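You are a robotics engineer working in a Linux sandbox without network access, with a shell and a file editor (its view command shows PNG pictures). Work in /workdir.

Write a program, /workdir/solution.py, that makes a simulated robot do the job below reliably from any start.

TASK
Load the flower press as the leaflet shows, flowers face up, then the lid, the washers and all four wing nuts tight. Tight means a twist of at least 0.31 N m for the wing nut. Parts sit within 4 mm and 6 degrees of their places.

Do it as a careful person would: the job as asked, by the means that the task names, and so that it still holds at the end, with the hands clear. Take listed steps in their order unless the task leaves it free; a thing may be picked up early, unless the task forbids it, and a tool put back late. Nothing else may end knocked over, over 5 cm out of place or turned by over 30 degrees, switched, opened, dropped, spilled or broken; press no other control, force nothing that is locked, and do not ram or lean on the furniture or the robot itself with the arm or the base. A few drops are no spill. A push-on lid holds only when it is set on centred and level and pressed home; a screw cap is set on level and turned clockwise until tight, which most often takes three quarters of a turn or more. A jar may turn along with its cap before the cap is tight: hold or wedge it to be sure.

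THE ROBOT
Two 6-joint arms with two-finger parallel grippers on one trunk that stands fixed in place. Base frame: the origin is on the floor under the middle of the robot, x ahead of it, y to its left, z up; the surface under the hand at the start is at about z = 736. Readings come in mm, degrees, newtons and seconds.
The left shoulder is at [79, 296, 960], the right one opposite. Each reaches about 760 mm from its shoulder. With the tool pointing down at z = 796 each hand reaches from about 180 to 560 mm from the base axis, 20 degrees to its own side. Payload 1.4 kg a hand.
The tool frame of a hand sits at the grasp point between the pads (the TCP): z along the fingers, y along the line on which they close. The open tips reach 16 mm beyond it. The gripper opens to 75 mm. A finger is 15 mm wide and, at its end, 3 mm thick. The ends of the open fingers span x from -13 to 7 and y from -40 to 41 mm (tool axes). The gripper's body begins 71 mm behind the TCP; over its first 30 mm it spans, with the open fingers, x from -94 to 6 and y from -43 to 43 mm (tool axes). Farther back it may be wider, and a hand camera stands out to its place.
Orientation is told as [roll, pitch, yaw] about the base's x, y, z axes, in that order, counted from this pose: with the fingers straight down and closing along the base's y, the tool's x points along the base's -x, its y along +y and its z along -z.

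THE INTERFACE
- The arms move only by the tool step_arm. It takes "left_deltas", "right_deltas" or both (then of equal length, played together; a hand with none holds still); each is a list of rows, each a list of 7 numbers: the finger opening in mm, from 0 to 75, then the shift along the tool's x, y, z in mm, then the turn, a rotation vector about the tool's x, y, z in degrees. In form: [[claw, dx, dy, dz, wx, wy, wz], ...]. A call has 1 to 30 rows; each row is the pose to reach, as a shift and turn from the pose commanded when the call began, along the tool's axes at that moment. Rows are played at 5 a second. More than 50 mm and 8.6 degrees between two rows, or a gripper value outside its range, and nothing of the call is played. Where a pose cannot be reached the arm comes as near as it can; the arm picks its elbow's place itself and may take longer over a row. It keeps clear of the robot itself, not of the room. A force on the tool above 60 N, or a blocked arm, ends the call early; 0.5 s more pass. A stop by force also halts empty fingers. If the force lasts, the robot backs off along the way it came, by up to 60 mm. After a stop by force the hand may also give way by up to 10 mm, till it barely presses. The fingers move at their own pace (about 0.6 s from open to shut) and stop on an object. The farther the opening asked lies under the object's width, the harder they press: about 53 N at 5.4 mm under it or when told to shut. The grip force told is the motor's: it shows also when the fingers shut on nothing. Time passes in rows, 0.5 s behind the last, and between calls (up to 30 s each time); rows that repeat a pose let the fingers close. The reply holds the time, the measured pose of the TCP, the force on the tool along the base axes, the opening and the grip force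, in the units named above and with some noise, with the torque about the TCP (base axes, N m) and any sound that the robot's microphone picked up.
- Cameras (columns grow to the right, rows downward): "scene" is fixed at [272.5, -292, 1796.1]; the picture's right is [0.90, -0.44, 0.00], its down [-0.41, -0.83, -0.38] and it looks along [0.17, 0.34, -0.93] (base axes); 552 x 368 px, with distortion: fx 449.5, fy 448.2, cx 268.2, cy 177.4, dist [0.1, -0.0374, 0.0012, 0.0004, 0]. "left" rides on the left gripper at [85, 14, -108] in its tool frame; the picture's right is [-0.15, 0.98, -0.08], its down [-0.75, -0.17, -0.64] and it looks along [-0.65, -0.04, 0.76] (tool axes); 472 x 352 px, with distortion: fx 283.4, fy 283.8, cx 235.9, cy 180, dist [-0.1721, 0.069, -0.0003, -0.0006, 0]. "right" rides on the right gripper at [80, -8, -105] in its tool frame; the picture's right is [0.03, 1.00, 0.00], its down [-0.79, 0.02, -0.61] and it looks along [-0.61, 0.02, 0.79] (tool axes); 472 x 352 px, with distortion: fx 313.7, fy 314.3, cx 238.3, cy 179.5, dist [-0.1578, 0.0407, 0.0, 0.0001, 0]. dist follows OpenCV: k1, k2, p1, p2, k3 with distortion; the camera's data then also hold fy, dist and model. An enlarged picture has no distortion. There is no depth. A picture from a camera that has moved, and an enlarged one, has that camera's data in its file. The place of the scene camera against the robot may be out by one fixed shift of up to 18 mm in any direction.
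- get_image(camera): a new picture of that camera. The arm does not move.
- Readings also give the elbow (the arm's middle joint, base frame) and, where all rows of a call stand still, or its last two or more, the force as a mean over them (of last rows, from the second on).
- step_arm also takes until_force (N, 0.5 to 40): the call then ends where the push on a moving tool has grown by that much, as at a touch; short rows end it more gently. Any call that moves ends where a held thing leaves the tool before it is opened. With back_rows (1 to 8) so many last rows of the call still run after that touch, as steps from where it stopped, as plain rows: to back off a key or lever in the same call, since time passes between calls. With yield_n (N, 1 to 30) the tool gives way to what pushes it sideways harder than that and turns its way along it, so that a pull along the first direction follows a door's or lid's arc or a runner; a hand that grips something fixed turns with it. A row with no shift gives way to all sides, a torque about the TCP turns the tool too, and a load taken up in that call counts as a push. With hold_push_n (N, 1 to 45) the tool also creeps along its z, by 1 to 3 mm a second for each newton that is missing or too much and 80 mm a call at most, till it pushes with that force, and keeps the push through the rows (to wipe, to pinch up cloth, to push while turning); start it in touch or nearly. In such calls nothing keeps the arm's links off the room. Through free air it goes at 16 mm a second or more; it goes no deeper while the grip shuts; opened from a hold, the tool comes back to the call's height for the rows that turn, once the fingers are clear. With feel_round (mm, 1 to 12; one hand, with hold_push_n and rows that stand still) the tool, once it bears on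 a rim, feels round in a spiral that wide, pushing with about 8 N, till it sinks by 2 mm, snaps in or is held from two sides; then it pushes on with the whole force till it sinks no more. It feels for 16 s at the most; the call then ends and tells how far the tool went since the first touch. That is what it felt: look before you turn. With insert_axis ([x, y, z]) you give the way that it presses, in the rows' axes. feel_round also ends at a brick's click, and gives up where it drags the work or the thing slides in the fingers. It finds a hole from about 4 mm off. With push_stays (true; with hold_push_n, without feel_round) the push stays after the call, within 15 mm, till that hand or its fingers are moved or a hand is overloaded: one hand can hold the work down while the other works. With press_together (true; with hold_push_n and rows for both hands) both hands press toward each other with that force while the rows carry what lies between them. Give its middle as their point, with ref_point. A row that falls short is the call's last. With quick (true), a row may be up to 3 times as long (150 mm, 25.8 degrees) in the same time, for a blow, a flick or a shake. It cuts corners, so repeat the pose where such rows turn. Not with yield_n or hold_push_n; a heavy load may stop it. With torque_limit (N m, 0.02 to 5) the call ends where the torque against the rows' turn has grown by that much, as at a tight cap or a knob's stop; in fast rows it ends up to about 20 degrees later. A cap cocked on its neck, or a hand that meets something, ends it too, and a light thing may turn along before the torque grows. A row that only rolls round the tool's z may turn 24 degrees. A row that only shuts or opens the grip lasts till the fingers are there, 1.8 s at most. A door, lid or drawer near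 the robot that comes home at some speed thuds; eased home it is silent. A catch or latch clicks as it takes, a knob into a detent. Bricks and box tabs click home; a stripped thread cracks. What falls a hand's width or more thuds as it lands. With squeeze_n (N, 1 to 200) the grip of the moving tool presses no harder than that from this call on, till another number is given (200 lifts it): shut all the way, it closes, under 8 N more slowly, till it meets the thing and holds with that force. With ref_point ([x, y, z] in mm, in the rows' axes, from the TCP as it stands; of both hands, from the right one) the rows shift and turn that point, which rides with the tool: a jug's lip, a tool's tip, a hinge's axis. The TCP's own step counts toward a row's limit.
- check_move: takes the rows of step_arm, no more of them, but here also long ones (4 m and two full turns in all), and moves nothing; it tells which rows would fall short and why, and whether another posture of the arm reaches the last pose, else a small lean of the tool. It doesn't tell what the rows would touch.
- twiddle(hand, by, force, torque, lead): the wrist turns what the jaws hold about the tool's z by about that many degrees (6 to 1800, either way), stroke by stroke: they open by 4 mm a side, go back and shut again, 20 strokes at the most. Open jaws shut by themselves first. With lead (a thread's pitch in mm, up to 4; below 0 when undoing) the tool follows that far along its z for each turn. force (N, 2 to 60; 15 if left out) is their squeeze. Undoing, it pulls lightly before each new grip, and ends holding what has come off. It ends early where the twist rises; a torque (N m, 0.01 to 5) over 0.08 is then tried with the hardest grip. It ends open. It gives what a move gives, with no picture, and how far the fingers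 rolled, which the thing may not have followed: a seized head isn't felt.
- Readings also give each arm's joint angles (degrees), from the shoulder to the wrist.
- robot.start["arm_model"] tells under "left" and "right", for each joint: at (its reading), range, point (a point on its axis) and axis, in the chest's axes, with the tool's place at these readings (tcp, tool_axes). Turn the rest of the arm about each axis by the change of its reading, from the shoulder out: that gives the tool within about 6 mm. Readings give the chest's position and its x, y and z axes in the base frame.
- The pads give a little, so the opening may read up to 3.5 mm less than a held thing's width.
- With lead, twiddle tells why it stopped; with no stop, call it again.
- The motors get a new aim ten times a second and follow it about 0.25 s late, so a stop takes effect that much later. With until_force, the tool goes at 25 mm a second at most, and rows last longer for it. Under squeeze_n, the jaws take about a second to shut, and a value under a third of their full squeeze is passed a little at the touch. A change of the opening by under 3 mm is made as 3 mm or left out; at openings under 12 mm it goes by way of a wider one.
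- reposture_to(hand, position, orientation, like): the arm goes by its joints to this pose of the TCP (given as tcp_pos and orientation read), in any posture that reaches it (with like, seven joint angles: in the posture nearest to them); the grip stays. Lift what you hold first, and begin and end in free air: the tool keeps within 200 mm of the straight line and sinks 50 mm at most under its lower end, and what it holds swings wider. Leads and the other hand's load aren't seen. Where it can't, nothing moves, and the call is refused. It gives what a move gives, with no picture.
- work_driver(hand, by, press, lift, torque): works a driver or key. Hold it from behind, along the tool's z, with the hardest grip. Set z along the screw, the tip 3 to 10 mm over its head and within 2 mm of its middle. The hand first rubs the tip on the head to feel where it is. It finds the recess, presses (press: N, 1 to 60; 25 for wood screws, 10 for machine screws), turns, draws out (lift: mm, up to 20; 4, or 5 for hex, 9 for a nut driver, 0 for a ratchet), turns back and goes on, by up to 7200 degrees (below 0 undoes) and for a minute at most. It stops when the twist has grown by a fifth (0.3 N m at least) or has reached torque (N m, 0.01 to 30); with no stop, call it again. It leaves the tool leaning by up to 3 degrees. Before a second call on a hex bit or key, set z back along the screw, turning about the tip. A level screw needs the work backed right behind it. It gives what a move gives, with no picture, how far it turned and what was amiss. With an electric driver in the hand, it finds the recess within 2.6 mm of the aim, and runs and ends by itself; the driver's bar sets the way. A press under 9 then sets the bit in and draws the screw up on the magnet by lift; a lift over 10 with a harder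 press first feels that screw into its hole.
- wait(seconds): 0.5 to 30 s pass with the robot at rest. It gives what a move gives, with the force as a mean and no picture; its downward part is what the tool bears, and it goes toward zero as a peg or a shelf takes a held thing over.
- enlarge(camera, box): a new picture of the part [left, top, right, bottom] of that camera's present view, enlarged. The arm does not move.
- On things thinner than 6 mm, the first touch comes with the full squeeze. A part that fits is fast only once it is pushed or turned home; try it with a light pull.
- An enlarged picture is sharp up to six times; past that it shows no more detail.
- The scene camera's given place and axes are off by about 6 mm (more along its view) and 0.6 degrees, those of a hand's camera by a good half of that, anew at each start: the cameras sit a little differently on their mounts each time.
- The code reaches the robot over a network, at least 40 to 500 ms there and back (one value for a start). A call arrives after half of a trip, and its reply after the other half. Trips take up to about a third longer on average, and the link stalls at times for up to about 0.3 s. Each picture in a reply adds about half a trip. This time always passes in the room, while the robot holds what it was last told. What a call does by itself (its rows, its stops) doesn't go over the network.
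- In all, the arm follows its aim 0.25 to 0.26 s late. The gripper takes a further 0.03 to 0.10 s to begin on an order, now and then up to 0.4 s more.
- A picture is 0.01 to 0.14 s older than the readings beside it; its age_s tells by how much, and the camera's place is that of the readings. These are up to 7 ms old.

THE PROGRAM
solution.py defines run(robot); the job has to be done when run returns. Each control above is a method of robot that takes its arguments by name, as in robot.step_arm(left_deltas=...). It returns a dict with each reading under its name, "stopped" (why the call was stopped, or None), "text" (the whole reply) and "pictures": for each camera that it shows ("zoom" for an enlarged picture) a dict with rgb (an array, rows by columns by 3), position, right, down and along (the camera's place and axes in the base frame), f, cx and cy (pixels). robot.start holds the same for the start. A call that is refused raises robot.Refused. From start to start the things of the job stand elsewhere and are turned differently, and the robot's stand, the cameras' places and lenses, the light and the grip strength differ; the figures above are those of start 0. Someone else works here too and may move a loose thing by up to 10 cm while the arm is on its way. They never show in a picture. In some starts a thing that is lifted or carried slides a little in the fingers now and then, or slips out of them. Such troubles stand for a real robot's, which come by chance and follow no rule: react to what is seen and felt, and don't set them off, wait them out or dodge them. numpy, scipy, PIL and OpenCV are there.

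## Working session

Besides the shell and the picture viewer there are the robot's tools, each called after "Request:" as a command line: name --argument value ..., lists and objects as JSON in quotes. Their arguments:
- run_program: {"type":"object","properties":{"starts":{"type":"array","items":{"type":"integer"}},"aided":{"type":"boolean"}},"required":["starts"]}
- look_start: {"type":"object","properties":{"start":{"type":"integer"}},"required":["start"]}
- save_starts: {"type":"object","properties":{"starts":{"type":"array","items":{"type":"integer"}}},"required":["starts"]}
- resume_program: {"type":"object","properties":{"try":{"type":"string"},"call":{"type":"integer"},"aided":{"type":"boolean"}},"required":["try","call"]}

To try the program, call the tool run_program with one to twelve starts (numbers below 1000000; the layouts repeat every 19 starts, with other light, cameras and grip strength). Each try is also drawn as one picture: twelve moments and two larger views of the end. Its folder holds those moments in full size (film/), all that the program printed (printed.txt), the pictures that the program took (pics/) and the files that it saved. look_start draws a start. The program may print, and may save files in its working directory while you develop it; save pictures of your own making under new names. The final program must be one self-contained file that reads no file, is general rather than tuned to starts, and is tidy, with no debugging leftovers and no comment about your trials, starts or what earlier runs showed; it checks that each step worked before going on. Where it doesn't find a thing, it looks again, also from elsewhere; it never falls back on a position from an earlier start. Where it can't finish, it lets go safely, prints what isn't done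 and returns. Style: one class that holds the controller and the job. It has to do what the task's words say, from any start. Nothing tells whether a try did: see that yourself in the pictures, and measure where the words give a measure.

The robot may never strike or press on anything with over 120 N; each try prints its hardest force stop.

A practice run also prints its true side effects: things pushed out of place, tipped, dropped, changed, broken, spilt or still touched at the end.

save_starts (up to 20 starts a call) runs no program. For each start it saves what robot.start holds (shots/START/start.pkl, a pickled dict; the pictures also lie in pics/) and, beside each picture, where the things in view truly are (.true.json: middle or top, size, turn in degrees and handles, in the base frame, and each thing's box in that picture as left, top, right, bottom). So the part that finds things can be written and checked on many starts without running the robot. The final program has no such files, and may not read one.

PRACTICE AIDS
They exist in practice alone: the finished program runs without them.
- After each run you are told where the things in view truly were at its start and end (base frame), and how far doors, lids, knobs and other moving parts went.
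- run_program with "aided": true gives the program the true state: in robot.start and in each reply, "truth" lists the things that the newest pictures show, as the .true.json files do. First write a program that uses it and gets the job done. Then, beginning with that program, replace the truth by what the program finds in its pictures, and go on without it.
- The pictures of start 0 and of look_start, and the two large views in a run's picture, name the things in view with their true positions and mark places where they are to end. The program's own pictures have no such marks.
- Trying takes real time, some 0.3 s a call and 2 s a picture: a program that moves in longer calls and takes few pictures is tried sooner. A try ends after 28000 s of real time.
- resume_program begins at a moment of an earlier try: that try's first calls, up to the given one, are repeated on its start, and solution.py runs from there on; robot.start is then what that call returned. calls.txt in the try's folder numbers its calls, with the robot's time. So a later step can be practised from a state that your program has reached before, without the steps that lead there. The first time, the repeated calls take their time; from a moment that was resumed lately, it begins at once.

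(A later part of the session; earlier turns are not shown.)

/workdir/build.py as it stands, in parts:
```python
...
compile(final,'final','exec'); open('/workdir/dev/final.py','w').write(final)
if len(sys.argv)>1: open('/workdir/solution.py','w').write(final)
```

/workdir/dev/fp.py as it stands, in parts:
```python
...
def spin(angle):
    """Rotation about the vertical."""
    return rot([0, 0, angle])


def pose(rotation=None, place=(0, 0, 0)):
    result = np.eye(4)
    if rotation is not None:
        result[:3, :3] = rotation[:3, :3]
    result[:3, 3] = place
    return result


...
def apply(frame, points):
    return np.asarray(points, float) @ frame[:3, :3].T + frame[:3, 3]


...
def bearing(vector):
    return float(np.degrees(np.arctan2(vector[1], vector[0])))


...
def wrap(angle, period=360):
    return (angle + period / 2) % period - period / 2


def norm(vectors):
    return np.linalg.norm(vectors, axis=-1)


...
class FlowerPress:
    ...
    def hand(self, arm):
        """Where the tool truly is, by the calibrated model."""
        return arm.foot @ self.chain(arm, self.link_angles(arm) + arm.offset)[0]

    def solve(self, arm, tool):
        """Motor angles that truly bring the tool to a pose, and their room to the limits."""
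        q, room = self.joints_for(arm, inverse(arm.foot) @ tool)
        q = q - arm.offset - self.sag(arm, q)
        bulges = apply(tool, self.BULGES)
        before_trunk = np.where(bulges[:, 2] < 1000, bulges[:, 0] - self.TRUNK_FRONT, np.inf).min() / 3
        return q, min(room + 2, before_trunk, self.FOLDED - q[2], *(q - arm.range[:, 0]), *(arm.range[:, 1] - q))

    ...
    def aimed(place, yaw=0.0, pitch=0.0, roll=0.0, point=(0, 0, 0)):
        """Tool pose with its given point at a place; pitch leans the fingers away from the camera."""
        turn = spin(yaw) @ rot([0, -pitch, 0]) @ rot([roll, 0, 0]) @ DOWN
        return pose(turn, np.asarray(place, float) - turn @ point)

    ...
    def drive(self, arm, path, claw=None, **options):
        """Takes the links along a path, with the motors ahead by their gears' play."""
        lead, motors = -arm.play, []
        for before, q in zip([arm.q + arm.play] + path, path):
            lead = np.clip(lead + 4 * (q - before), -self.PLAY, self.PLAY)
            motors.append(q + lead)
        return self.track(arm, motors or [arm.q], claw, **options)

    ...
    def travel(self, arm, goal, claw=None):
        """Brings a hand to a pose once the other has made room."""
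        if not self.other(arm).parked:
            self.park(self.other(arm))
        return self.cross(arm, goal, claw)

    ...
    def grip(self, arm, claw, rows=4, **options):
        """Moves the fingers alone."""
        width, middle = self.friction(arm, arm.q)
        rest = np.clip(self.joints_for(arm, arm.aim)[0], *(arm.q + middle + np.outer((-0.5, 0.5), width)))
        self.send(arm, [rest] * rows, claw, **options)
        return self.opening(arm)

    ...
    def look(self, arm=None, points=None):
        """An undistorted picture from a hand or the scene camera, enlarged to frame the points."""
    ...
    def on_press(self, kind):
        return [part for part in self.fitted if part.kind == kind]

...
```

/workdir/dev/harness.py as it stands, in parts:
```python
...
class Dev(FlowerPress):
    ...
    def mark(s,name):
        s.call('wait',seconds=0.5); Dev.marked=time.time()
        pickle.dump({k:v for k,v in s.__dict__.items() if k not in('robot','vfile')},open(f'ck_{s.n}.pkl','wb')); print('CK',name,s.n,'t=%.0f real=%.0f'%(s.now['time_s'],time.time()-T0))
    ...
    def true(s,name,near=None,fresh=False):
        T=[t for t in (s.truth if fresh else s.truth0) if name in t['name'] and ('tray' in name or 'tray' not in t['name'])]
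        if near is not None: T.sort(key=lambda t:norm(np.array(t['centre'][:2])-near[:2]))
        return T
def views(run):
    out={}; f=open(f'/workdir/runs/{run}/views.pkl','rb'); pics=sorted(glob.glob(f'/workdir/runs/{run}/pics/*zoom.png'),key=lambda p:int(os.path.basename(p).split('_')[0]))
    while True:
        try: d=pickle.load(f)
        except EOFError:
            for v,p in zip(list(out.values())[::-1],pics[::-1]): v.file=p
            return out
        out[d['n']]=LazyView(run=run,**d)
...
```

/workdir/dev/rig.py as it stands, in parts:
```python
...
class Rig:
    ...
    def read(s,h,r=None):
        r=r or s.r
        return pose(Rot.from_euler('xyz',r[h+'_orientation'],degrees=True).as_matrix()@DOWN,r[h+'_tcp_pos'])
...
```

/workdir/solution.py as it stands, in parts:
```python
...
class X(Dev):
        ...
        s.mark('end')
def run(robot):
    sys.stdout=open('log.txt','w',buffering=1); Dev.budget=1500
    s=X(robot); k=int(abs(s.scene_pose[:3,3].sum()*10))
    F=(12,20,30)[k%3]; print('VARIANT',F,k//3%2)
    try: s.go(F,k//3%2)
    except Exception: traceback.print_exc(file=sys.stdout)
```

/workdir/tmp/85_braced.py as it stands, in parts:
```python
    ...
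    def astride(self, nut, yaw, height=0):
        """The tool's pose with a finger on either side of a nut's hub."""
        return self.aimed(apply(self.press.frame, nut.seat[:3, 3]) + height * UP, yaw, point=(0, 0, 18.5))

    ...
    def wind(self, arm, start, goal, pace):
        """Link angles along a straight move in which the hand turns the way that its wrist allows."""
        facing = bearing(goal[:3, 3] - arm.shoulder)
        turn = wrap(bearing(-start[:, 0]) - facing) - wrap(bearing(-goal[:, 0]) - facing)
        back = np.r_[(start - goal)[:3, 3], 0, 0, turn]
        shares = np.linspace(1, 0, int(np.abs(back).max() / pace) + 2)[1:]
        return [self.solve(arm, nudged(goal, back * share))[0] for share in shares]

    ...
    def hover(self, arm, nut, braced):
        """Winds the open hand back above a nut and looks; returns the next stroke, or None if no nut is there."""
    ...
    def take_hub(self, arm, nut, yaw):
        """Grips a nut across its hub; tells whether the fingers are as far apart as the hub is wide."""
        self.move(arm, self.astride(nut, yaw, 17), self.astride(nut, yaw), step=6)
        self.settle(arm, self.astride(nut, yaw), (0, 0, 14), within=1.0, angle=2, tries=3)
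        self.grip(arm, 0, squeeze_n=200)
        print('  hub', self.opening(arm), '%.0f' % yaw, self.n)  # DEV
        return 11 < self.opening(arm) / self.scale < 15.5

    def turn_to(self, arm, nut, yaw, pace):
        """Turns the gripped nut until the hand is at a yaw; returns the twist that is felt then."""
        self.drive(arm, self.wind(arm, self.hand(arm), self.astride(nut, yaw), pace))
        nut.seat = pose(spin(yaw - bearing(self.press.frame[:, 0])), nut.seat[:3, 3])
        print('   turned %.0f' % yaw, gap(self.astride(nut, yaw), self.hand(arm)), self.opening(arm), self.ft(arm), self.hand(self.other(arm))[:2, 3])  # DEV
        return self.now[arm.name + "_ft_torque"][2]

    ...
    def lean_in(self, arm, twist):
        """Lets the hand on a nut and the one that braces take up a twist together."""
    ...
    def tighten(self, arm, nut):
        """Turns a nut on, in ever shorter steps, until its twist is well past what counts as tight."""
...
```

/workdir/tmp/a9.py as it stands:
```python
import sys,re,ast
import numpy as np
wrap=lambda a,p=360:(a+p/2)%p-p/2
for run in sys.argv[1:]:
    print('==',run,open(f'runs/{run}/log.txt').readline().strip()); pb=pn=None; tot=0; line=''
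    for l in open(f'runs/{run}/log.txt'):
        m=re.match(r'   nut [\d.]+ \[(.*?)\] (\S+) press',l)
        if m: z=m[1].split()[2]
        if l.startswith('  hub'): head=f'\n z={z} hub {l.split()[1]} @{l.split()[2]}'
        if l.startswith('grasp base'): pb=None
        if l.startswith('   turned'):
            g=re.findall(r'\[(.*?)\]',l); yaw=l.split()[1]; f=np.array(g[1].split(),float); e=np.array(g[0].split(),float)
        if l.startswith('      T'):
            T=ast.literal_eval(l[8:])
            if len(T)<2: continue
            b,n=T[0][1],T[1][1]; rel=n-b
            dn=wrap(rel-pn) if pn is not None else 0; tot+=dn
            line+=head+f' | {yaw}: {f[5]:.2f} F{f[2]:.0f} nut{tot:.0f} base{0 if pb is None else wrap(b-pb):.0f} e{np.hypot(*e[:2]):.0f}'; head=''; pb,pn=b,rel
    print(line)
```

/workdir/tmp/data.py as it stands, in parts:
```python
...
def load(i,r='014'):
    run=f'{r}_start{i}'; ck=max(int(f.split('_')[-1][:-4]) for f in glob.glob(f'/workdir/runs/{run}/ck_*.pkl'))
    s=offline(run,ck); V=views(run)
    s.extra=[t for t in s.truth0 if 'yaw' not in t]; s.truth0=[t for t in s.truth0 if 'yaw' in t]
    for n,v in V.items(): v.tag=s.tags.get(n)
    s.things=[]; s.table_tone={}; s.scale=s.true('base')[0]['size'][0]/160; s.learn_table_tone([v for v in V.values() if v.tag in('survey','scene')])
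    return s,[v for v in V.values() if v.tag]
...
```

```bash
cd /workdir && cat tmp/a8.py; python3 - <<'EOF'
import sys; sys.path.insert(0,'/workdir/dev')
from harness import *
V=views('029_start0')
for n in (1891,1912,1921,1925,1931,2021):
    n=min(V,key=lambda k:abs(k-n)); print(n)
    for t in V[n].truth:
        if any(k in t['name'] for k in('washer','nut','lid','base')) and 'tray' not in t['name']: print('   ',{k:v for k,v in t.items() if k not in('box','size')})
EOF
ls runs/029_start0 | head -60 | tr '\n' ' '
```

```text
import sys; sys.path.insert(0,'/workdir/dev')
from harness import *
run=sys.argv[1]; V=views(run); last={}
for n,v in V.items():
    if n<int(sys.argv[2]) or n>int(sys.argv[3]) or not v.truth: continue
    lid=[t for t in v.truth if 'lid' in t['name']]
    if not lid: continue
    lid=lid[0]; out=[]
    for t in v.truth:
        if 'tray' in t['name']: continue
        if 'washer' in t['name'] or 'nut' in t['name']:
            p=spin(-lid['yaw'])@(np.array(t['centre'])-lid['centre'])
            out.append('%s%s%s z%d y%d t%d'%(t['name'][:2],'+-'[int(p[0]<0)],'+-'[int(p[1]<0)],t['centre'][2],wrap(t['yaw']-lid['yaw']),t['tilt']))
    print(n,'lid',lid['centre'][2],lid['tilt'],' | '.join(sorted(out)))
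1891
    {'name': 'flower press base', 'centre': [337.0, 4.0, 772.0], 'yaw': 99.0, 'tilt': 0, 'foot_top_z': [736.0, 809.0]}
    {'name': 'flower press lid', 'centre': [337.0, 4.0, 799.0], 'yaw': -80.0, 'tilt': 0, 'foot_top_z': [782.0, 817.0]}
    {'name': 'thick washer', 'centre': [317.0, -50.0, 793.0], 'yaw': 40.0, 'tilt': 0, 'foot_top_z': [792.0, 795.0]}
    {'name': 'thick washer', 'centre': [357.0, 59.0, 793.0], 'yaw': 3.0, 'tilt': 0, 'foot_top_z': [791.0, 794.0]}
    {'name': 'thick washer', 'centre': [373.0, -41.0, 793.0], 'yaw': -147.0, 'tilt': 0, 'foot_top_z': [792.0, 795.0]}
    {'name': 'thick washer', 'centre': [300.0, 50.0, 793.0], 'yaw': 15.0, 'tilt': 0, 'foot_top_z': [791.0, 794.0]}
    {'name': 'wing nut', 'centre': [374.0, -42.0, 804.0], 'yaw': -55.0, 'tilt': 0, 'foot_top_z': [795.0, 813.0]}
    {'name': 'wing nut', 'centre': [357.0, 60.0, 803.0], 'yaw': 133.0, 'tilt': 0, 'foot_top_z': [794.0, 812.0]}
    {'name': 'wing nut', 'centre': [317.0, -51.0, 804.0], 'yaw': -52.0, 'tilt': 0, 'foot_top_z': [795.0, 813.0]}
1912
    {'name': 'flower press base', 'centre': [339.0, 4.0, 772.0], 'yaw': 100.0, 'tilt': 0, 'foot_top_z': [736.0, 809.0]}
    {'name': 'flower press lid', 'centre': [339.0, 3.0, 799.0], 'yaw': -79.0, 'tilt': 0, 'foot_top_z': [782.0, 817.0]}
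    {'name': 'thick washer', 'centre': [320.0, -52.0, 793.0], 'yaw': 41.0, 'tilt': 0, 'foot_top_z': [792.0, 795.0]}
    {'name': 'thick washer', 'centre': [358.0, 59.0, 793.0], 'yaw': 5.0, 'tilt': 0, 'foot_top_z': [791.0, 794.0]}
    {'name': 'thick washer', 'centre': [376.0, -41.0, 793.0], 'yaw': -146.0, 'tilt': 0, 'foot_top_z': [792.0, 795.0]}
    {'name': 'thick washer', 'centre': [301.0, 49.0, 793.0], 'yaw': 16.0, 'tilt': 0, 'foot_top_z': [791.0, 794.0]}
    {'name': 'wing nut', 'centre': [376.0, -42.0, 804.0], 'yaw': 102.0, 'tilt': 0, 'foot_top_z': [795.0, 813.0]}
    {'name': 'wing nut', 'centre': [357.0, 60.0, 803.0], 'yaw': 134.0, 'tilt': 0, 'foot_top_z': [794.0, 812.0]}
    {'name': 'wing nut', 'centre': [320.0, -52.0, 804.0], 'yaw': -51.0, 'tilt': 0, 'foot_top_z': [795.0, 813.0]}
1922
    {'name': 'flower press base', 'centre': [337.0, 14.0, 776.0], 'yaw': 85.0, 'tilt': 5, 'foot_top_z': [735.0, 817.0]}
    {'name': 'flower press lid', 'centre': [340.0, 13.0, 803.0], 'yaw': -95.0, 'tilt': 5, 'foot_top_z': [781.0, 824.0]}
    {'name': 'thick washer', 'centre': [306.0, -34.0, 799.0], 'yaw': 25.0, 'tilt': 5, 'foot_top_z': [797.0, 802.0]}
    {'name': 'thick washer', 'centre': [372.0, 62.0, 793.0], 'yaw': -11.0, 'tilt': 5, 'foot_top_z': [791.0, 796.0]}
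    {'name': 'thick washer', 'centre': [362.0, -40.0, 794.0], 'yaw': -162.0, 'tilt': 5, 'foot_top_z': [791.0, 797.0]}
    {'name': 'thick washer', 'centre': [315.0, 67.0, 799.0], 'yaw': 0.0, 'tilt': 5, 'foot_top_z': [796.0, 801.0]}
    {'name': 'wing nut', 'centre': [364.0, -40.0, 804.0], 'yaw': 69.0, 'tilt': 5, 'foot_top_z': [794.0, 814.0]}
    {'name': 'wing nut', 'centre': [373.0, 62.0, 804.0], 'yaw': 118.0, 'tilt': 5, 'foot_top_z': [794.0, 814.0]}
    {'name': 'wing nut', 'centre': [307.0, -35.0, 810.0], 'yaw': -67.0, 'tilt': 5, 'foot_top_z': [800.0, 820.0]}
1927
    {'name': 'flower press base', 'centre': [334.0, 14.0, 772.0], 'yaw': 85.0, 'tilt': 0, 'foot_top_z': [736.0, 809.0]}
    {'name': 'flower press lid', 'centre': [334.0, 14.0, 799.0], 'yaw': -94.0, 'tilt': 0, 'foot_top_z': [782.0, 817.0]}
    {'name': 'thick washer', 'centre': [300.0, -34.0, 793.0], 'yaw': 26.0, 'tilt': 0, 'foot_top_z': [792.0, 795.0]}
    {'name': 'thick washer', 'centre': [367.0, 63.0, 793.0], 'yaw': -11.0, 'tilt': 0, 'foot_top_z': [791.0, 794.0]}
    {'name': 'thick washer', 'centre': [358.0, -39.0, 793.0], 'yaw': -161.0, 'tilt': 0, 'foot_top_z': [792.0, 795.0]}
    {'name': 'thick washer', 'centre': [310.0, 68.0, 793.0], 'yaw': 1.0, 'tilt': 0, 'foot_top_z': [791.0, 794.0]}
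    {'name': 'wing nut', 'centre': [358.0, -40.0, 804.0], 'yaw': 70.0, 'tilt': 0, 'foot_top_z': [795.0, 813.0]}
    {'name': 'wing nut', 'centre': [367.0, 63.0, 803.0], 'yaw': 119.0, 'tilt': 0, 'foot_top_z': [794.0, 812.0]}
    {'name': 'wing nut', 'centre': [301.0, -35.0, 804.0], 'yaw': -66.0, 'tilt': 0, 'foot_top_z': [795.0, 813.0]}
1931
    {'name': 'flower press base', 'centre': [334.0, 14.0, 772.0], 'yaw': 85.0, 'tilt': 0, 'foot_top_z': [736.0, 809.0]}
    {'name': 'flower press lid', 'centre': [334.0, 14.0, 799.0], 'yaw': -94.0, 'tilt': 0, 'foot_top_z': [782.0, 817.0]}
    {'name': 'thick washer', 'centre': [300.0, -34.0, 793.0], 'yaw': 26.0, 'tilt': 0, 'foot_top_z': [792.0, 795.0]}
    {'name': 'thick washer', 'centre': [367.0, 63.0, 793.0], 'yaw': -11.0, 'tilt': 0, 'foot_top_z': [791.0, 794.0]}
    {'name': 'thick washer', 'centre': [358.0, -39.0, 793.0], 'yaw': -161.0, 'tilt': 0, 'foot_top_z': [792.0, 795.0]}
    {'name': 'thick washer', 'centre': [309.0, 68.0, 793.0], 'yaw': 1.0, 'tilt': 0, 'foot_top_z': [791.0, 794.0]}
    {'name': 'wing nut', 'centre': [358.0, -40.0, 804.0], 'yaw': 70.0, 'tilt': 0, 'foot_top_z': [795.0, 813.0]}
    {'name': 'wing nut', 'centre': [367.0, 63.0, 803.0], 'yaw': 119.0, 'tilt': 0, 'foot_top_z': [794.0, 812.0]}
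    {'name': 'wing nut', 'centre': [301.0, -35.0, 804.0], 'yaw': -66.0, 'tilt': 0, 'foot_top_z': [795.0, 813.0]}
2021
    {'name': 'flower press base', 'centre': [326.0, 2.0, 772.0], 'yaw': 82.0, 'tilt': 0, 'foot_top_z': [736.0, 809.0]}
    {'name': 'flower press lid', 'centre': [325.0, 1.0, 799.0], 'yaw': -97.0, 'tilt': 0, 'foot_top_z': [782.0, 816.0]}
    {'name': 'thick washer', 'centre': [291.0, -46.0, 793.0], 'yaw': 23.0, 'tilt': 0, 'foot_top_z': [791.0, 794.0]}
    {'name': 'thick washer', 'centre': [361.0, 48.0, 793.0], 'yaw': -13.0, 'tilt': 0, 'foot_top_z': [791.0, 794.0]}
    {'name': 'thick washer', 'centre': [348.0, -54.0, 793.0], 'yaw': -164.0, 'tilt': 0, 'foot_top_z': [791.0, 795.0]}
    {'name': 'thick washer', 'centre': [304.0, 56.0, 793.0], 'yaw': -2.0, 'tilt': 0, 'foot_top_z': [791.0, 794.0]}
    {'name': 'wing nut', 'centre': [347.0, -53.0, 804.0], 'yaw': 67.0, 'tilt': 0, 'foot_top_z': [795.0, 813.0]}
    {'name': 'wing nut', 'centre': [361.0, 49.0, 803.0], 'yaw': 117.0, 'tilt': 0, 'foot_top_z': [794.0, 812.0]}
    {'name': 'wing nut', 'centre': [290.0, -46.0, 803.0], 'yaw': -157.0, 'tilt': 0, 'foot_top_z': [794.0, 812.0]}
calls.txt ck_1054.pkl ck_1137.pkl ck_1232.pkl ck_1334.pkl ck_1437.pkl ck_1569.pkl ck_1683.pkl ck_1772.pkl ck_184.pkl ck_1864.pkl ck_1933.pkl ck_2023.pkl ck_2024.pkl ck_245.pkl ck_307.pkl ck_374.pkl ck_463.pkl ck_5.pkl ck_542.pkl ck_615.pkl ck_671.pkl ck_696.pkl ck_740.pkl ck_821.pkl ck_859.pkl ck_89.pkl ck_896.pkl ck_931.pkl ck_932.pkl ck_980.pkl film film.png log.txt pics printed.txt solution.py views.pkl 
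```

```bash
cd /workdir && cat > tmp/a10.py <<'EOF'
import sys,re; sys.path.insert(0,'/workdir/dev')
from harness import *
for run in sys.argv[1:]:
    V=views(run); txt=open(f'runs/{run}/log.txt').read(); sc=float(re.findall(r'measure \S+ \S+ (\S+)',txt)[-1]); print('==',run,'%.3f'%sc); out=[]
    for m in re.finditer(r'   nut [\d.]+ \[(.*?)\] (\S+) press \[(.*?)\] (\S+) (\d+)',txt):
        p=np.array(m[1].split(),float); n=int(m[5]); v=V[n]; T=v.truth+V[n-1].truth
        w=np.array(m[3].split(),float)+spin(float(m[4]))@p*sc
        near=lambda k:min([t for t in T if k in t['name'] and 'tray' not in t['name']],key=lambda t:norm(np.array(t['centre'][:2])-w[:2]),default=None)
        N,B,W=near('nut'),near('base'),near('washer')
        f=lambda t:np.mean([*t['foot_top_z'],t['centre'][2]])
        if not B: continue
        b=f(B)-37*sc
        out.append('%.2f:%.2f'%(p[2],(f(N)-b)/sc-9)+('/w%.2f'%((f(W)-b)/sc+1.5) if W and W['centre'][2]>780 else ''))
    print(' '.join(o for o in out if float(o[:5])<60.5))
EOF
python3 tmp/a10.py 030_start{1,3,5,6,9,11,15} 029_start{0,9,10,11}
```

```text
== 030_start1 0.929
60.02:60.65 59.44:59.94
== 030_start3 0.955
60.19:60.46 59.66:59.76
== 030_start5 0.939
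60.30:59.94 59.73:59.59 59.38:59.23 59.73:59.23 59.67:59.23 59.58:59.23
== 030_start6 0.953
60.35:60.54 59.84:60.19 59.40:59.49 59.49:59.49 59.53:59.49
== 030_start9 0.949
60.16:60.33 59.73:59.62 59.38:59.62 59.44:59.62
== 030_start11 0.935
59.99:60.09 59.39:59.73
== 030_start15 0.970
60.22:59.96 59.61:59.27 59.70:59.27
== 029_start0 0.993
60.20:59.88/w59.64 60.02:59.88/w59.64 60.25:64.91/w59.64 60.25:59.88/w59.64 60.36:59.88/w59.64 59.80:59.88/w59.64 59.27:59.88/w59.64 59.27:59.88/w58.97 59.17:59.88/w58.97 60.19:59.88/w59.64 59.79:59.88/w59.64 59.33:58.87/w58.97 59.23:58.87/w58.97 58.87:58.87/w58.97 58.93:58.87/w58.97 59.95:59.88/w59.64 59.46:59.88/w59.64 59.48:59.88/w59.64 59.35:59.88/w59.64 59.95:59.88/w59.64 59.47:59.88/w59.64 59.18:58.87/w58.97 59.21:58.87/w58.97 58.93:58.87/w58.97 59.03:58.87/w58.97
== 029_start9 0.949
60.37:60.30/w59.56 59.78:59.60/w59.56 60.19:60.30/w59.56 60.36:60.30/w59.56 59.94:59.95/w59.56 60.37:60.30/w59.56 59.90:59.60/w59.56 59.95:59.95/w59.56 59.86:59.95/w59.56 59.82:59.60/w59.56 59.48:59.25/w59.21 58.98:59.25/w59.21 59.00:59.25/w59.21 59.85:59.60/w59.56 59.50:59.25/w59.21
== 029_start10 0.984
60.46:60.17/w59.83 60.00:59.83/w59.83 60.26:59.83/w59.83 60.28:60.17/w59.83 59.98:59.83/w59.83 60.38:60.17/w59.83 59.88:59.83/w59.83 59.26:59.15/w59.49 59.20:58.81/w58.82 59.15:58.81/w58.82 59.91:59.83/w59.49 59.50:59.15/w59.49
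== 029_start11 0.936
60.10:60.05/w59.87 60.38:60.41/w59.87 59.83:60.05/w59.87 60.39:60.77/w59.87 59.89:60.05/w59.87 60.21:60.05/w59.87 60.10:60.05/w59.87 59.80:60.05/w59.87 59.37:59.70/w59.51 59.37:58.99/w59.51
```

```bash
cd /workdir && cp solution.py tmp/exp030.py && tail -3 runs/030_start5/calls.txt | cut -c1-150
python3 - <<'EOF'
t=open('/workdir/tmp/exp030.py').read()
t=t[:t.index('def run(robot)')]+'''
def run(robot):
    sys.stdout=open('log.txt','w',buffering=1); Dev.budget=600
    s=X(robot,'030_start5/ck_364.pkl'); arm=s.right; nut=s.on_press('nut')[0]
    def T():
        s.look(arm); print('      T',[(t['centre'],t['yaw']) for t in s.true('base',None,True)[:1]+s.true('nut',s.hand(arm)[:3,3],True)[:1]])
    yaw,last=s.hover(arm,nut,False); print(yaw,last)
    s.take_hub(arm,nut,yaw); T()
    for d in (-15,-10,-8,-8,-8,10,15,15,15,15):
        yaw+=d; s.turn_to(arm,nut,yaw,7); T()
    s.grip(arm,42,2)
    yaw,last=s.hover(arm,nut,False); print(yaw,last)
    if yaw-180>last-6:
        yaw-=180; s.drive(arm,s.wind(arm,s.hand(arm),s.astride(nut,yaw,20),20))
    s.take_hub(arm,nut,yaw); T()
    for d in (20,20,20,20,-20,-20,-20,-20,-20,-20):
        yaw+=d; s.turn_to(arm,nut,yaw,7); T()
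    s.grip(arm,42,2); s.mark('end')
'''
open('/workdir/solution.py','w').write(t)
EOF
```

```text
362 596.2 s enlarge
363 596.3 s enlarge
364 597.5 s wait
```

Request:
resume_program --try "030_start5" --call 364 --aided true

```text
start 5: the program ran to its end; ended at 660 s after 58 calls; force stops 0; side effects: none; picture: runs/031_start5/film.png
truly, at the start (base frame, mm): flower press base middle [514.0, 19.0, 778.0], turned -158.0 degrees; spacer card middle [510.0, 232.0, 760.0], turned -86.0 degrees; daisy blotter middle [664.0, 246.0, 760.0], turned 96.0 degrees; spacer card middle [570.0, 378.0, 760.0], turned 89.0 degrees; pansy blotter middle [491.0, 372.0, 760.0], turned -84.0 degrees; spacer card middle [593.0, 242.0, 760.0], turned 98.0 degrees; fern blotter middle [438.0, 223.0, 760.0], turned 84.0 degrees; spacer card middle [645.0, 394.0, 760.0], turned 100.0 degrees; flower press lid middle [640.0, -186.0, 773.0], turned 98.0 degrees; thick washer middle [547.0, -109.0, 759.0], turned -75.0 degrees; thick washer middle [558.0, -158.0, 759.0], turned -81.0 degrees; thick washer middle [567.0, -214.0, 759.0], turned 101.0 degrees; thick washer middle [574.0, -264.0, 759.0], turned 84.0 degrees; wing nut middle [454.0, 87.0, 752.0], turned -82.0 degrees; wing nut middle [478.0, -201.0, 756.0], turned 68.0 degrees; wing nut middle [406.0, -181.0, 752.0], turned 177.0 degrees
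truly, at the end (base frame, mm): flower press base middle [344.0, -28.0, 778.0], turned 48.0 degrees; spacer card middle [510.0, 232.0, 760.0], turned -86.0 degrees; daisy blotter middle [664.0, 246.0, 760.0], turned 96.0 degrees; spacer card middle [570.0, 378.0, 760.0], turned 89.0 degrees; pansy blotter middle [491.0, 372.0, 760.0], turned -84.0 degrees; spacer card middle [593.0, 242.0, 760.0], turned 98.0 degrees; fern blotter middle [438.0, 223.0, 760.0], turned 84.0 degrees; spacer card middle [645.0, 394.0, 760.0], turned 100.0 degrees; flower press lid middle [641.0, -218.0, 773.0], turned 113.0 degrees; thick washer middle [532.0, -167.0, 759.0], turned -60.0 degrees; thick washer middle [554.0, -211.0, 759.0], turned -66.0 degrees; thick washer middle [577.0, -263.0, 759.0], turned 116.0 degrees; thick washer middle [597.0, -310.0, 759.0], turned 99.0 degrees; wing nut middle [357.0, 26.0, 808.0], turned -152.0 degrees; wing nut middle [488.0, -273.0, 756.0], turned 83.0 degrees; wing nut middle [405.0, -182.0, 752.0], turned 172.0 degrees
```

```bash
cd /workdir; python3 tmp/a9.py 031_start5 | cut -c1-900; cut -c1-200 runs/031_start5/log.txt | head -60
```

```text
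== 031_start5 nut 0.94 [-52.02 -29.31  59.61] 160.5 press [351.07 -12.03 744.39] -114.2 367
   nut 0.94 [-52.02 -29.31  59.61] 160.5 press [351.07 -12.03 744.39] -114.2 367
46.307588235807145 -63.19241022141672
  hub 12.0 46 369
      T [([345.0, -12.0, 778.0], 65.0), ([340.0, 44.0, 808.0], -134.0)]
   turned 31 [-10.6    6.9   -0.78   1.11   1.83  -1.71] 12.0 [ 4.9   2.   -0.4  -0.1   0.08  0.26] [250.76 431.  ]
      T [([346.0, -22.0, 780.0], 52.0), ([354.0, 34.0, 809.0], -148.0)]
   turned 21 [-8.28  7.63 -0.    1.69  1.55 -1.34] 12.0 [ 4.6   0.5   1.4  -0.07  0.01  0.14] [250.76 431.  ]
      T [([333.0, -20.0, 780.0], 42.0), ([350.0, 34.0, 808.0], -158.0)]
   turned 13 [-7.25  9.38 -0.08  1.95  1.44 -1.42] 12.0 [ 5.3   2.8   0.9  -0.07 -0.04  0.16] [250.76 431.  ]
      T [([325.0, -19.0, 780.0], 34.0), ([349.0, 32.0, 808.0], -166.0)]
   turned 5 [-5.71 10.33 -0.05  2.21  1.23 -1.26] 12.0 [-0.2  -3.5   0.2  -0.04 -0.03  0.16] [250.76 431.  ]
      T [([316.0, -16.0, 780.0], 26.0), ([347.0, 31.0, 808.0], -174.0)]
   turned -3 [-5.67 11.22  0.27  2.43  1.   -1.37] 12.0 [ 2.   -0.5   0.2  -0.07  0.02  0.26] [250.76 431.  ]
      T [([310.0, -12.0, 780.0], 18.0), ([347.0, 30.0, 808.0], 178.0)]
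   turned 7 [-5.93  8.17 -0.17  1.46  0.95  0.4 ] 12.0 [ 1.2  -1.1   0.7  -0.06 -0.04  0.03] [250.76 431.  ]
      T [([316.0, -13.0, 780.0], 26.0), ([347.0, 34.0, 808.0], -174.0)]
   turned 22 [ 2.15 -1.57  0.5  -0.27 -0.23  0.46] 12.0 [-3.5  -1.8   0.2   0.1  -0.09 -0.02] [250.76 431.  ]
      T [([318.0, -6.0, 778.0], 41.0), ([337.0, 46.0, 808.0], -158.0)]
   turned 37 [ 1.32  0.47  0.19 -0.05 -0.42  0.54] 12.0 [-2.   -2.7  -0.6   0.11 -0.06 -0.09] [250.76 431.  ]
      T [([334.0, -12.0, 778.0], 56.0), ([339.0, 43.0, 808.0], -144.0)]
   turned 52 [ 2.48  0.78  0.34  0.2  -0.49  0.58] 12.0 [-4.3  -4.2   0.    0.1  -0.08 -0.07] [250.76 431.  ]
      T [([343.0, -13.0, 778.0], 67.0), ([338.0, 43.0, 808.0], -129.0)]
   turned 67 [ 1.57  5.39  0.4   1.11 -0.7   1.09] 12.0 [ 0.6  -1.3  -0.8   0.11 -0.06 -0.11] [250.76 431.  ]
      T [([358.0, -16.0, 779.0], 81.0), ([339.0, 37.0, 808.0], -114.0)]
   spot base 0.21 0.94 [363.98 -16.01 778.67] -99 0
   nut 0.94 [-52.25 -29.38  59.58] 165.0 press [363.98 -16.01 743.92] -98.7 394
66.32852595884614 -63.306699902457744
  hub 12.0 66 399
      T [([357.0, -17.0, 778.0], 81.0), ([338.0, 36.0, 808.0], -115.0)]
   turned 86 [ 0.73  9.86 -1.43  2.22 -0.17  1.52] 12.0 [ 2.9   0.6   0.5   0.07 -0.09 -0.19] [250.75 430.99]
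      T [([372.0, -22.0, 780.0], 98.0), ([339.0, 23.0, 809.0], -97.0)]
   turned 106 [-2.92 16.39 -2.01  3.27  0.36  2.13] 12.0 [ 3.1   1.7   0.6  -0.02 -0.04 -0.2 ] [250.75 430.99]
      T [([389.0, -16.0, 782.0], 116.0), ([343.0, 17.0, 810.0], -77.0)]
   turned 126 [-4.95 10.94 -1.46  2.17  1.18  1.97] 12.0 [ 3.3   0.    0.4   0.09 -0.07 -0.15] [250.75 430.99]
      T [([400.0, 8.0, 780.0], 136.0), ([346.0, 23.0, 809.0], -57.0)]
   turned 146 [-7.5   8.41 -1.26  1.36  1.69  1.83] 12.0 [ 1.3  -0.9  -0.1   0.05  0.   -0.15] [250.75 430.99]
      T [([405.0, 30.0, 779.0], 155.0), ([349.0, 26.0, 809.0], -37.0)]
   turned 126 [-8.6  -1.89 -1.09 -0.45  2.02 -1.05] 12.0 [ 0.3  -1.    0.9  -0.03 -0.04  0.12] [250.75 430.99]
      T [([406.0, 29.0, 780.0], 141.0), ([350.0, 38.0, 808.0], -54.0)]
   turned 106 [-12.17  -8.66  -2.58  -1.62   2.92  -2.28] 12.0 [ 2.3   0.3  -0.7  -0.07 -0.14  0.22] [250.75 430.99]
      T [([406.0, 25.0, 781.0], 127.0), ([354.0, 46.0, 810.0], -73.0)]
   turned 86 [-7.63 -5.92 -5.07 -1.75  1.98 -1.72] 12.0 [-3.5  -6.4  -2.   -0.01 -0.06  0.17] [250.75 430.99]
      T [([390.0, 5.0, 782.0], 107.0), ([348.0, 43.0, 812.0], -93.0)]
   turned 66 [-4.94 -4.4  -5.5  -1.55  1.15 -0.99] 12.0 [-3.3  -3.9  -1.9   0.    0.01  0.11] [250.75 430.99]
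      T [([370.0, -9.0, 782.0], 86.0), ([345.0, 41.0, 813.0], -114.0)]
   turned 46 [-13.85  -0.9   -5.25  -0.55   2.93  -1.99] 12.0 [ 0.4  -2.2  -0.5  -0.06  0.01  0.25] [250.75 430.99]
      T [([363.0, -19.0, 782.0], 67.0), ([356.0, 36.0, 812.0], -133.0)]
   turned 26 [-13.66   6.36  -3.15   0.98   2.66  -2.04] 12.0 [ 4.7   1.1  -0.2  -0.14  0.08  0.32] [250.75 430.99]
      T [([343.0, -28.0, 781.0], 47.0), ([354.0, 27.0, 810.0], -153.0)]
CK end 422 t=660 real=106Traceback (most recent call last):
  File "/workdir/tmp/a9.py", line 18, in <module>
    line+=head+f' | {yaw}: {f[5]:.2f} F{f[2]:.0f} nut{tot:.0f} base{0 if pb is None else wrap(b-pb):.0f} e{np.hypot(*e[:2]):.0f}'; head=''; pb,pn=b,rel
                     ^^^
NameError: name 'yaw' is not defined
```

```bash
cd /workdir && python3 - <<'EOF'
t=open('/workdir/tmp/exp030.py').read()
t=t[:t.index('def run(robot)')]+'''
def run(robot):
    sys.stdout=open('log.txt','w',buffering=1); Dev.budget=700
    s=X(robot,'030_start5/ck_364.pkl'); arm=s.left; nut=s.on_press('nut')[0]
    def T():
        s.look(arm); t=s.true('base',None,True)[:1]+s.true('nut',s.hand(arm)[:3,3],True)[:1]; print('      T',[(t['centre'],t['yaw'],t['tilt']) for t in t],wrap(t[-1]['yaw']-t[0]['yaw']))
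    def brace(a,side=1):
        frame = s.press.frame @ pose(spin(90 - 90 * a.side * np.sign(s.press.frame[1, 0])))
        place = apply(frame, np.array([40, 29, 50]) * s.scale + [0, 8*side, 0])
        goal = s.aimed(place, bearing(frame[:, 0]), -50, point=(7, 0, 16)); print('brace',s.solve(a,goal))
        if norm(gap(goal, s.hand(a))[:3]) > 6: s.travel(a, goal, 0)
    s.brace=brace
    yaw,last=s.hover(arm,nut,True); print(yaw,last)
    if yaw-180>last-6:
        yaw-=180; s.drive(arm,s.wind(arm,s.hand(arm),s.astride(nut,yaw,20),20))
    s.take_hub(arm,nut,yaw); T(); tw=0
    for d in (8,)*14:
        if tw<-0.15: s.lean_in(arm,tw+0.08)
        elif arm.load[5]: s.lean_in(arm,0)
        yaw+=d; tw=s.turn_to(arm,nut,yaw,4); T()
    s.lean_in(arm,0)
    for d in (-10,)*12:
        yaw+=d; tw=s.turn_to(arm,nut,yaw,4); T()
    s.grip(arm,42,2); s.mark('end')
'''
open('/workdir/solution.py','w').write(t)
EOF
```

```text
(no output)
```

Request:
resume_program --try "030_start5" --call 364 --aided true

```text
start 5: the program crashed; ended at 677 s after 67 calls; force stops 0; side effects: fp base is still touched; picture: runs/032_start5/film.png
truly, at the start (base frame, mm): flower press base middle [514.0, 19.0, 778.0], turned -158.0 degrees; spacer card middle [510.0, 232.0, 760.0], turned -86.0 degrees; daisy blotter middle [664.0, 246.0, 760.0], turned 96.0 degrees; spacer card middle [570.0, 378.0, 760.0], turned 89.0 degrees; pansy blotter middle [491.0, 372.0, 760.0], turned -84.0 degrees; spacer card middle [593.0, 242.0, 760.0], turned 98.0 degrees; fern blotter middle [438.0, 223.0, 760.0], turned 84.0 degrees; spacer card middle [645.0, 394.0, 760.0], turned 100.0 degrees; flower press lid middle [640.0, -186.0, 773.0], turned 98.0 degrees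; thick washer middle [547.0, -109.0, 759.0], turned -75.0 degrees; thick washer middle [558.0, -158.0, 759.0], turned -81.0 degrees; thick washer middle [567.0, -214.0, 759.0], turned 101.0 degrees; thick washer middle [574.0, -264.0, 759.0], turned 84.0 degrees; wing nut middle [454.0, 87.0, 752.0], turned -82.0 degrees; wing nut middle [478.0, -201.0, 756.0], turned 68.0 degrees; wing nut middle [406.0, -181.0, 752.0], turned 177.0 degrees
truly, at the end (base frame, mm): flower press base middle [339.0, -14.0, 778.0], turned 59.0 degrees; spacer card middle [510.0, 232.0, 760.0], turned -86.0 degrees; daisy blotter middle [664.0, 246.0, 760.0], turned 96.0 degrees; spacer card middle [570.0, 378.0, 760.0], turned 89.0 degrees; pansy blotter middle [491.0, 372.0, 760.0], turned -84.0 degrees; spacer card middle [593.0, 242.0, 760.0], turned 98.0 degrees; fern blotter middle [438.0, 223.0, 760.0], turned 84.0 degrees; spacer card middle [645.0, 394.0, 760.0], turned 100.0 degrees; flower press lid middle [641.0, -218.0, 773.0], turned 113.0 degrees; thick washer middle [532.0, -167.0, 759.0], turned -60.0 degrees; thick washer middle [554.0, -211.0, 759.0], turned -66.0 degrees; thick washer middle [577.0, -263.0, 759.0], turned 116.0 degrees; thick washer middle [597.0, -310.0, 759.0], turned 99.0 degrees; wing nut middle [341.0, 42.0, 808.0], turned -140.0 degrees; wing nut middle [488.0, -273.0, 756.0], turned 83.0 degrees; wing nut middle [405.0, -182.0, 752.0], turned 172.0 degrees
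Traceback (most recent call last):
  File "solution.py", line 58, in run
    s.grip(arm,42,2); s.mark('end')
                      ~~~~~~^^^^^^^
  File "/workdir/dev/harness.py", line 30, in mark
    pickle.dump({k:v for k,v in s.__dict__.items() if k not in('robot','vfile')},open(f'ck_{s.n}.pkl','wb')); print('CK',name,s.n,'t=%.0f real=%.0f'%(s.now['time_s'],time.time()-T0))
    ~~~~~~~~~~~^^^^^^^^^^^^^^^^^^^^^^^^^^^^^^^^^^^^^^^^^^^^^^^^^^^^^^^^^^^^^^^^^^^^^^^^^^^^^^^^^^^^^^^^^^^^^
AttributeError: Can't get local object 'run.<locals>.brace'
```

```bash
cd /workdir; sed 's/\[2[0-9][0-9]\.[0-9 ]* *[-0-9. ]*\]$//' runs/032_start5/log.txt | cut -c1-170 | head -80
```

```text
brace (array([ 18.2 ,  35.  , 151.38, -44.4 ,  53.62, 147.23]), np.float64(-29.23253814915219))
   nut 0.94 [-52.21 -29.35  59.59] 159.3 press [351.73 -13.17 744.2 ] -114.1 369
45.18942630734235 -154.98890067780442
  hub 12.0 -135 372
      T [([345.0, -12.0, 778.0], 66.0, 0), ([340.0, 43.0, 808.0], -134.0, 0)] 160.0
   turned -127 [ 0.25  2.23 -0.93  0.43 -0.3   1.64] 12.0 [-0.3  -0.4  -0.5   0.09 -0.06 -0.2 ] [339.74 -69.05]
      T [([349.0, -15.0, 779.0], 70.0, 0), ([340.0, 40.0, 808.0], -129.0, 0)] 161.0
   turned -119 [ 0.74  3.44 -0.81  0.52 -0.1   1.44] 12.0 [-2.1  -0.8  -0.6   0.12  0.04 -0.25] [339.7  -69.01]
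      T [([349.0, -16.0, 778.0], 71.0, 0), ([339.0, 39.0, 808.0], -121.0, 0)] 168.0
   turned -111 [ 0.85  3.36 -0.79  0.54  0.03  0.6 ] 12.0 [-2.9   0.4   0.7   0.02  0.08 -0.13] [339.44 -68.78]
      T [([349.0, -16.0, 778.0], 71.0, 0), ([339.0, 39.0, 808.0], -112.0, 0)] 177.0
   turned -103 [ 1.69  2.78 -0.82  0.39 -0.1   1.04] 12.0 [-2.8   0.6   0.    0.03 -0.1  -0.1 ] [340.21 -69.28]
      T [([348.0, -16.0, 778.0], 71.0, 0), ([338.0, 39.0, 808.0], -105.0, 0)] -176.0
   turned -95 [ 1.89  2.86 -0.83  0.39 -0.1   0.52] 12.0 [-3.1   0.5  -0.2   0.   -0.07 -0.02] [340.21 -69.28]
      T [([348.0, -16.0, 778.0], 71.0, 0), ([338.0, 39.0, 808.0], -96.0, 0)] -167.0
   turned -87 [ 2.05  2.91 -0.85  0.36 -0.11  0.62] 12.0 [-3.    1.5  -1.1   0.04 -0.06 -0.05] [340.21 -69.28]
      T [([348.0, -16.0, 778.0], 71.0, 0), ([339.0, 39.0, 808.0], -88.0, 0)] -159.0
   turned -79 [ 2.17  2.5  -0.82  0.35 -0.11  0.65] 12.0 [-3.4   2.   -1.1   0.   -0.02 -0.06] [340.21 -69.28]
      T [([348.0, -15.0, 778.0], 71.0, 0), ([339.0, 40.0, 808.0], -80.0, 0)] -151.0
   turned -71 [ 2.31  2.43 -0.83  0.33 -0.12  0.75] 12.0 [-2.8   2.   -0.7   0.04 -0.09 -0.11] [340.21 -69.28]
      T [([348.0, -15.0, 778.0], 71.0, 0), ([339.0, 40.0, 808.0], -72.0, 0)] -143.0
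   turned -63 [ 2.45  2.52 -0.79  0.34 -0.06  0.52] 12.0 [-3.5   2.3  -0.8   0.01 -0.02 -0.09] [340.21 -69.28]
      T [([348.0, -15.0, 778.0], 71.0, 0), ([339.0, 40.0, 808.0], -64.0, 0)] -135.0
   turned -55 [ 2.06  1.47 -1.    0.3  -0.09  0.67] 12.0 [-3.6   2.3   0.1   0.03 -0.07 -0.06] [340.21 -69.28]
      T [([347.0, -14.0, 778.0], 70.0, 0), ([339.0, 41.0, 808.0], -56.0, 0)] -126.0
   turned -47 [ 2.19  1.53 -0.98  0.32 -0.07  0.57] 12.0 [-3.2   1.2  -0.9   0.04 -0.05  0.  ] [340.21 -69.28]
      T [([347.0, -14.0, 778.0], 70.0, 0), ([339.0, 41.0, 808.0], -48.0, 0)] -118.0
   turned -39 [ 2.37  1.48 -0.98  0.29 -0.09  0.67] 12.0 [-3.7   1.2  -0.5  -0.01 -0.09 -0.1 ] [340.21 -69.28]
      T [([347.0, -14.0, 778.0], 70.0, 0), ([339.0, 41.0, 808.0], -40.0, 0)] -110.0
   turned -31 [ 2.1   1.87 -1.25  0.25 -0.13  0.45] 12.0 [-2.1  -0.2   0.1  -0.02 -0.11 -0.05] [340.21 -69.28]
      T [([348.0, -14.0, 778.0], 70.0, 0), ([339.0, 41.0, 808.0], -32.0, 0)] -102.0
   turned -23 [ 1.77  1.85 -1.03  0.23 -0.22  0.5 ] 12.0 [ 2.6  -2.4  -0.2  -0.02 -0.11 -0.05] [340.21 -69.28]
      T [([348.0, -14.0, 778.0], 70.0, 0), ([339.0, 41.0, 808.0], -24.0, 0)] -94.0
   turned -33 [ 0.72  1.12 -1.04  0.29 -0.16 -0.66] 12.0 [ 0.3  -1.    0.5   0.01  0.01  0.05] [340.21 -69.28]
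      T [([348.0, -14.0, 778.0], 69.0, 0), ([340.0, 41.0, 808.0], -33.0, 0)] -102.0
   turned -43 [ 1.28  1.24 -1.16  0.31 -0.15 -0.65] 12.0 [-0.8  -0.8   1.8   0.06  0.01  0.03] [340.21 -69.28]
      T [([348.0, -14.0, 778.0], 69.0, 0), ([340.0, 41.0, 808.0], -43.0, 0)] -112.0
   turned -53 [ 1.14  1.25 -0.76  0.22 -0.23 -0.64] 12.0 [-0.7  -0.1   0.5   0.03  0.    0.04] [340.21 -69.28]
      T [([348.0, -14.0, 778.0], 69.0, 0), ([340.0, 41.0, 808.0], -53.0, 0)] -122.0
   turned -63 [ 0.61  1.13 -0.81  0.17 -0.28 -0.72] 12.0 [ 2.1  -3.    1.1  -0.03 -0.05  0.03] [340.21 -69.28]
      T [([348.0, -14.0, 778.0], 69.0, 0), ([340.0, 41.0, 808.0], -63.0, 0)] -132.0
   turned -73 [ 1.03  1.46 -0.82  0.21 -0.24 -0.46] 12.0 [ 1.8  -3.    1.    0.04  0.01  0.03] [340.21 -69.28]
      T [([345.0, -14.0, 778.0], 66.0, 0), ([339.0, 41.0, 808.0], -73.0, 0)] -139.0
   turned -83 [ 1.02  1.23 -0.8   0.24 -0.22 -0.55] 12.0 [ 1.4  -2.2   0.2   0.1  -0.01  0.05] [340.21 -69.28]
      T [([343.0, -15.0, 778.0], 65.0, 0), ([339.0, 41.0, 808.0], -83.0, 0)] -148.0
   turned -93 [ 0.55  1.13 -0.82  0.25 -0.25 -0.81] 12.0 [ 2.2  -3.2   0.6   0.01  0.03  0.1 ] [340.27 -69.32]
      T [([343.0, -15.0, 778.0], 65.0, 0), ([339.0, 41.0, 808.0], -93.0, 0)] -158.0
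   turned -103 [ 0.51  1.34 -0.81  0.27 -0.23 -0.5 ] 12.0 [ 2.   -2.8   1.2   0.13  0.06  0.05] [340.27 -69.32]
      T [([343.0, -15.0, 778.0], 65.0, 0), ([339.0, 41.0, 808.0], -103.0, 0)] -168.0
   turned -113 [ 0.92  1.14 -0.83  0.31 -0.19 -0.96] 12.0 [-0.4  -1.5   0.2   0.05  0.01  0.1 ] [340.04 -69.15]
      T [([343.0, -15.0, 778.0], 65.0, 0), ([339.0, 41.0, 808.0], -113.0, 0)] -178.0
   turned -123 [ 1.06  1.19 -0.95  0.34 -0.18 -1.37] 12.0 [-0.2  -1.7   0.3   0.12  0.06  0.22] [339.31 -68.99]
      T [([342.0, -15.0, 778.0], 64.0, 0), ([339.0, 41.0, 808.0], -122.0, 0)] 174.0
   turned -133 [ 1.19  1.37 -0.98  0.55 -0.23 -1.88] 12.0 [-1.   -1.7   2.2   0.08  0.09  0.27] [337.49 -68.56]
      T [([341.0, -14.0, 779.0], 63.0, 0), ([339.0, 42.0, 808.0], -131.0, 0)] 166.0
   turned -143 [ 0.26  1.23 -1.03  0.69  0.01 -2.31] 12.0 [-0.2  -2.9   1.    0.15  0.08  0.38] [332.32 -68.08]
      T [([339.0, -14.0, 779.0], 59.0, 1), ([340.0, 42.0, 808.0], -141.0, 1)] 160.0
```

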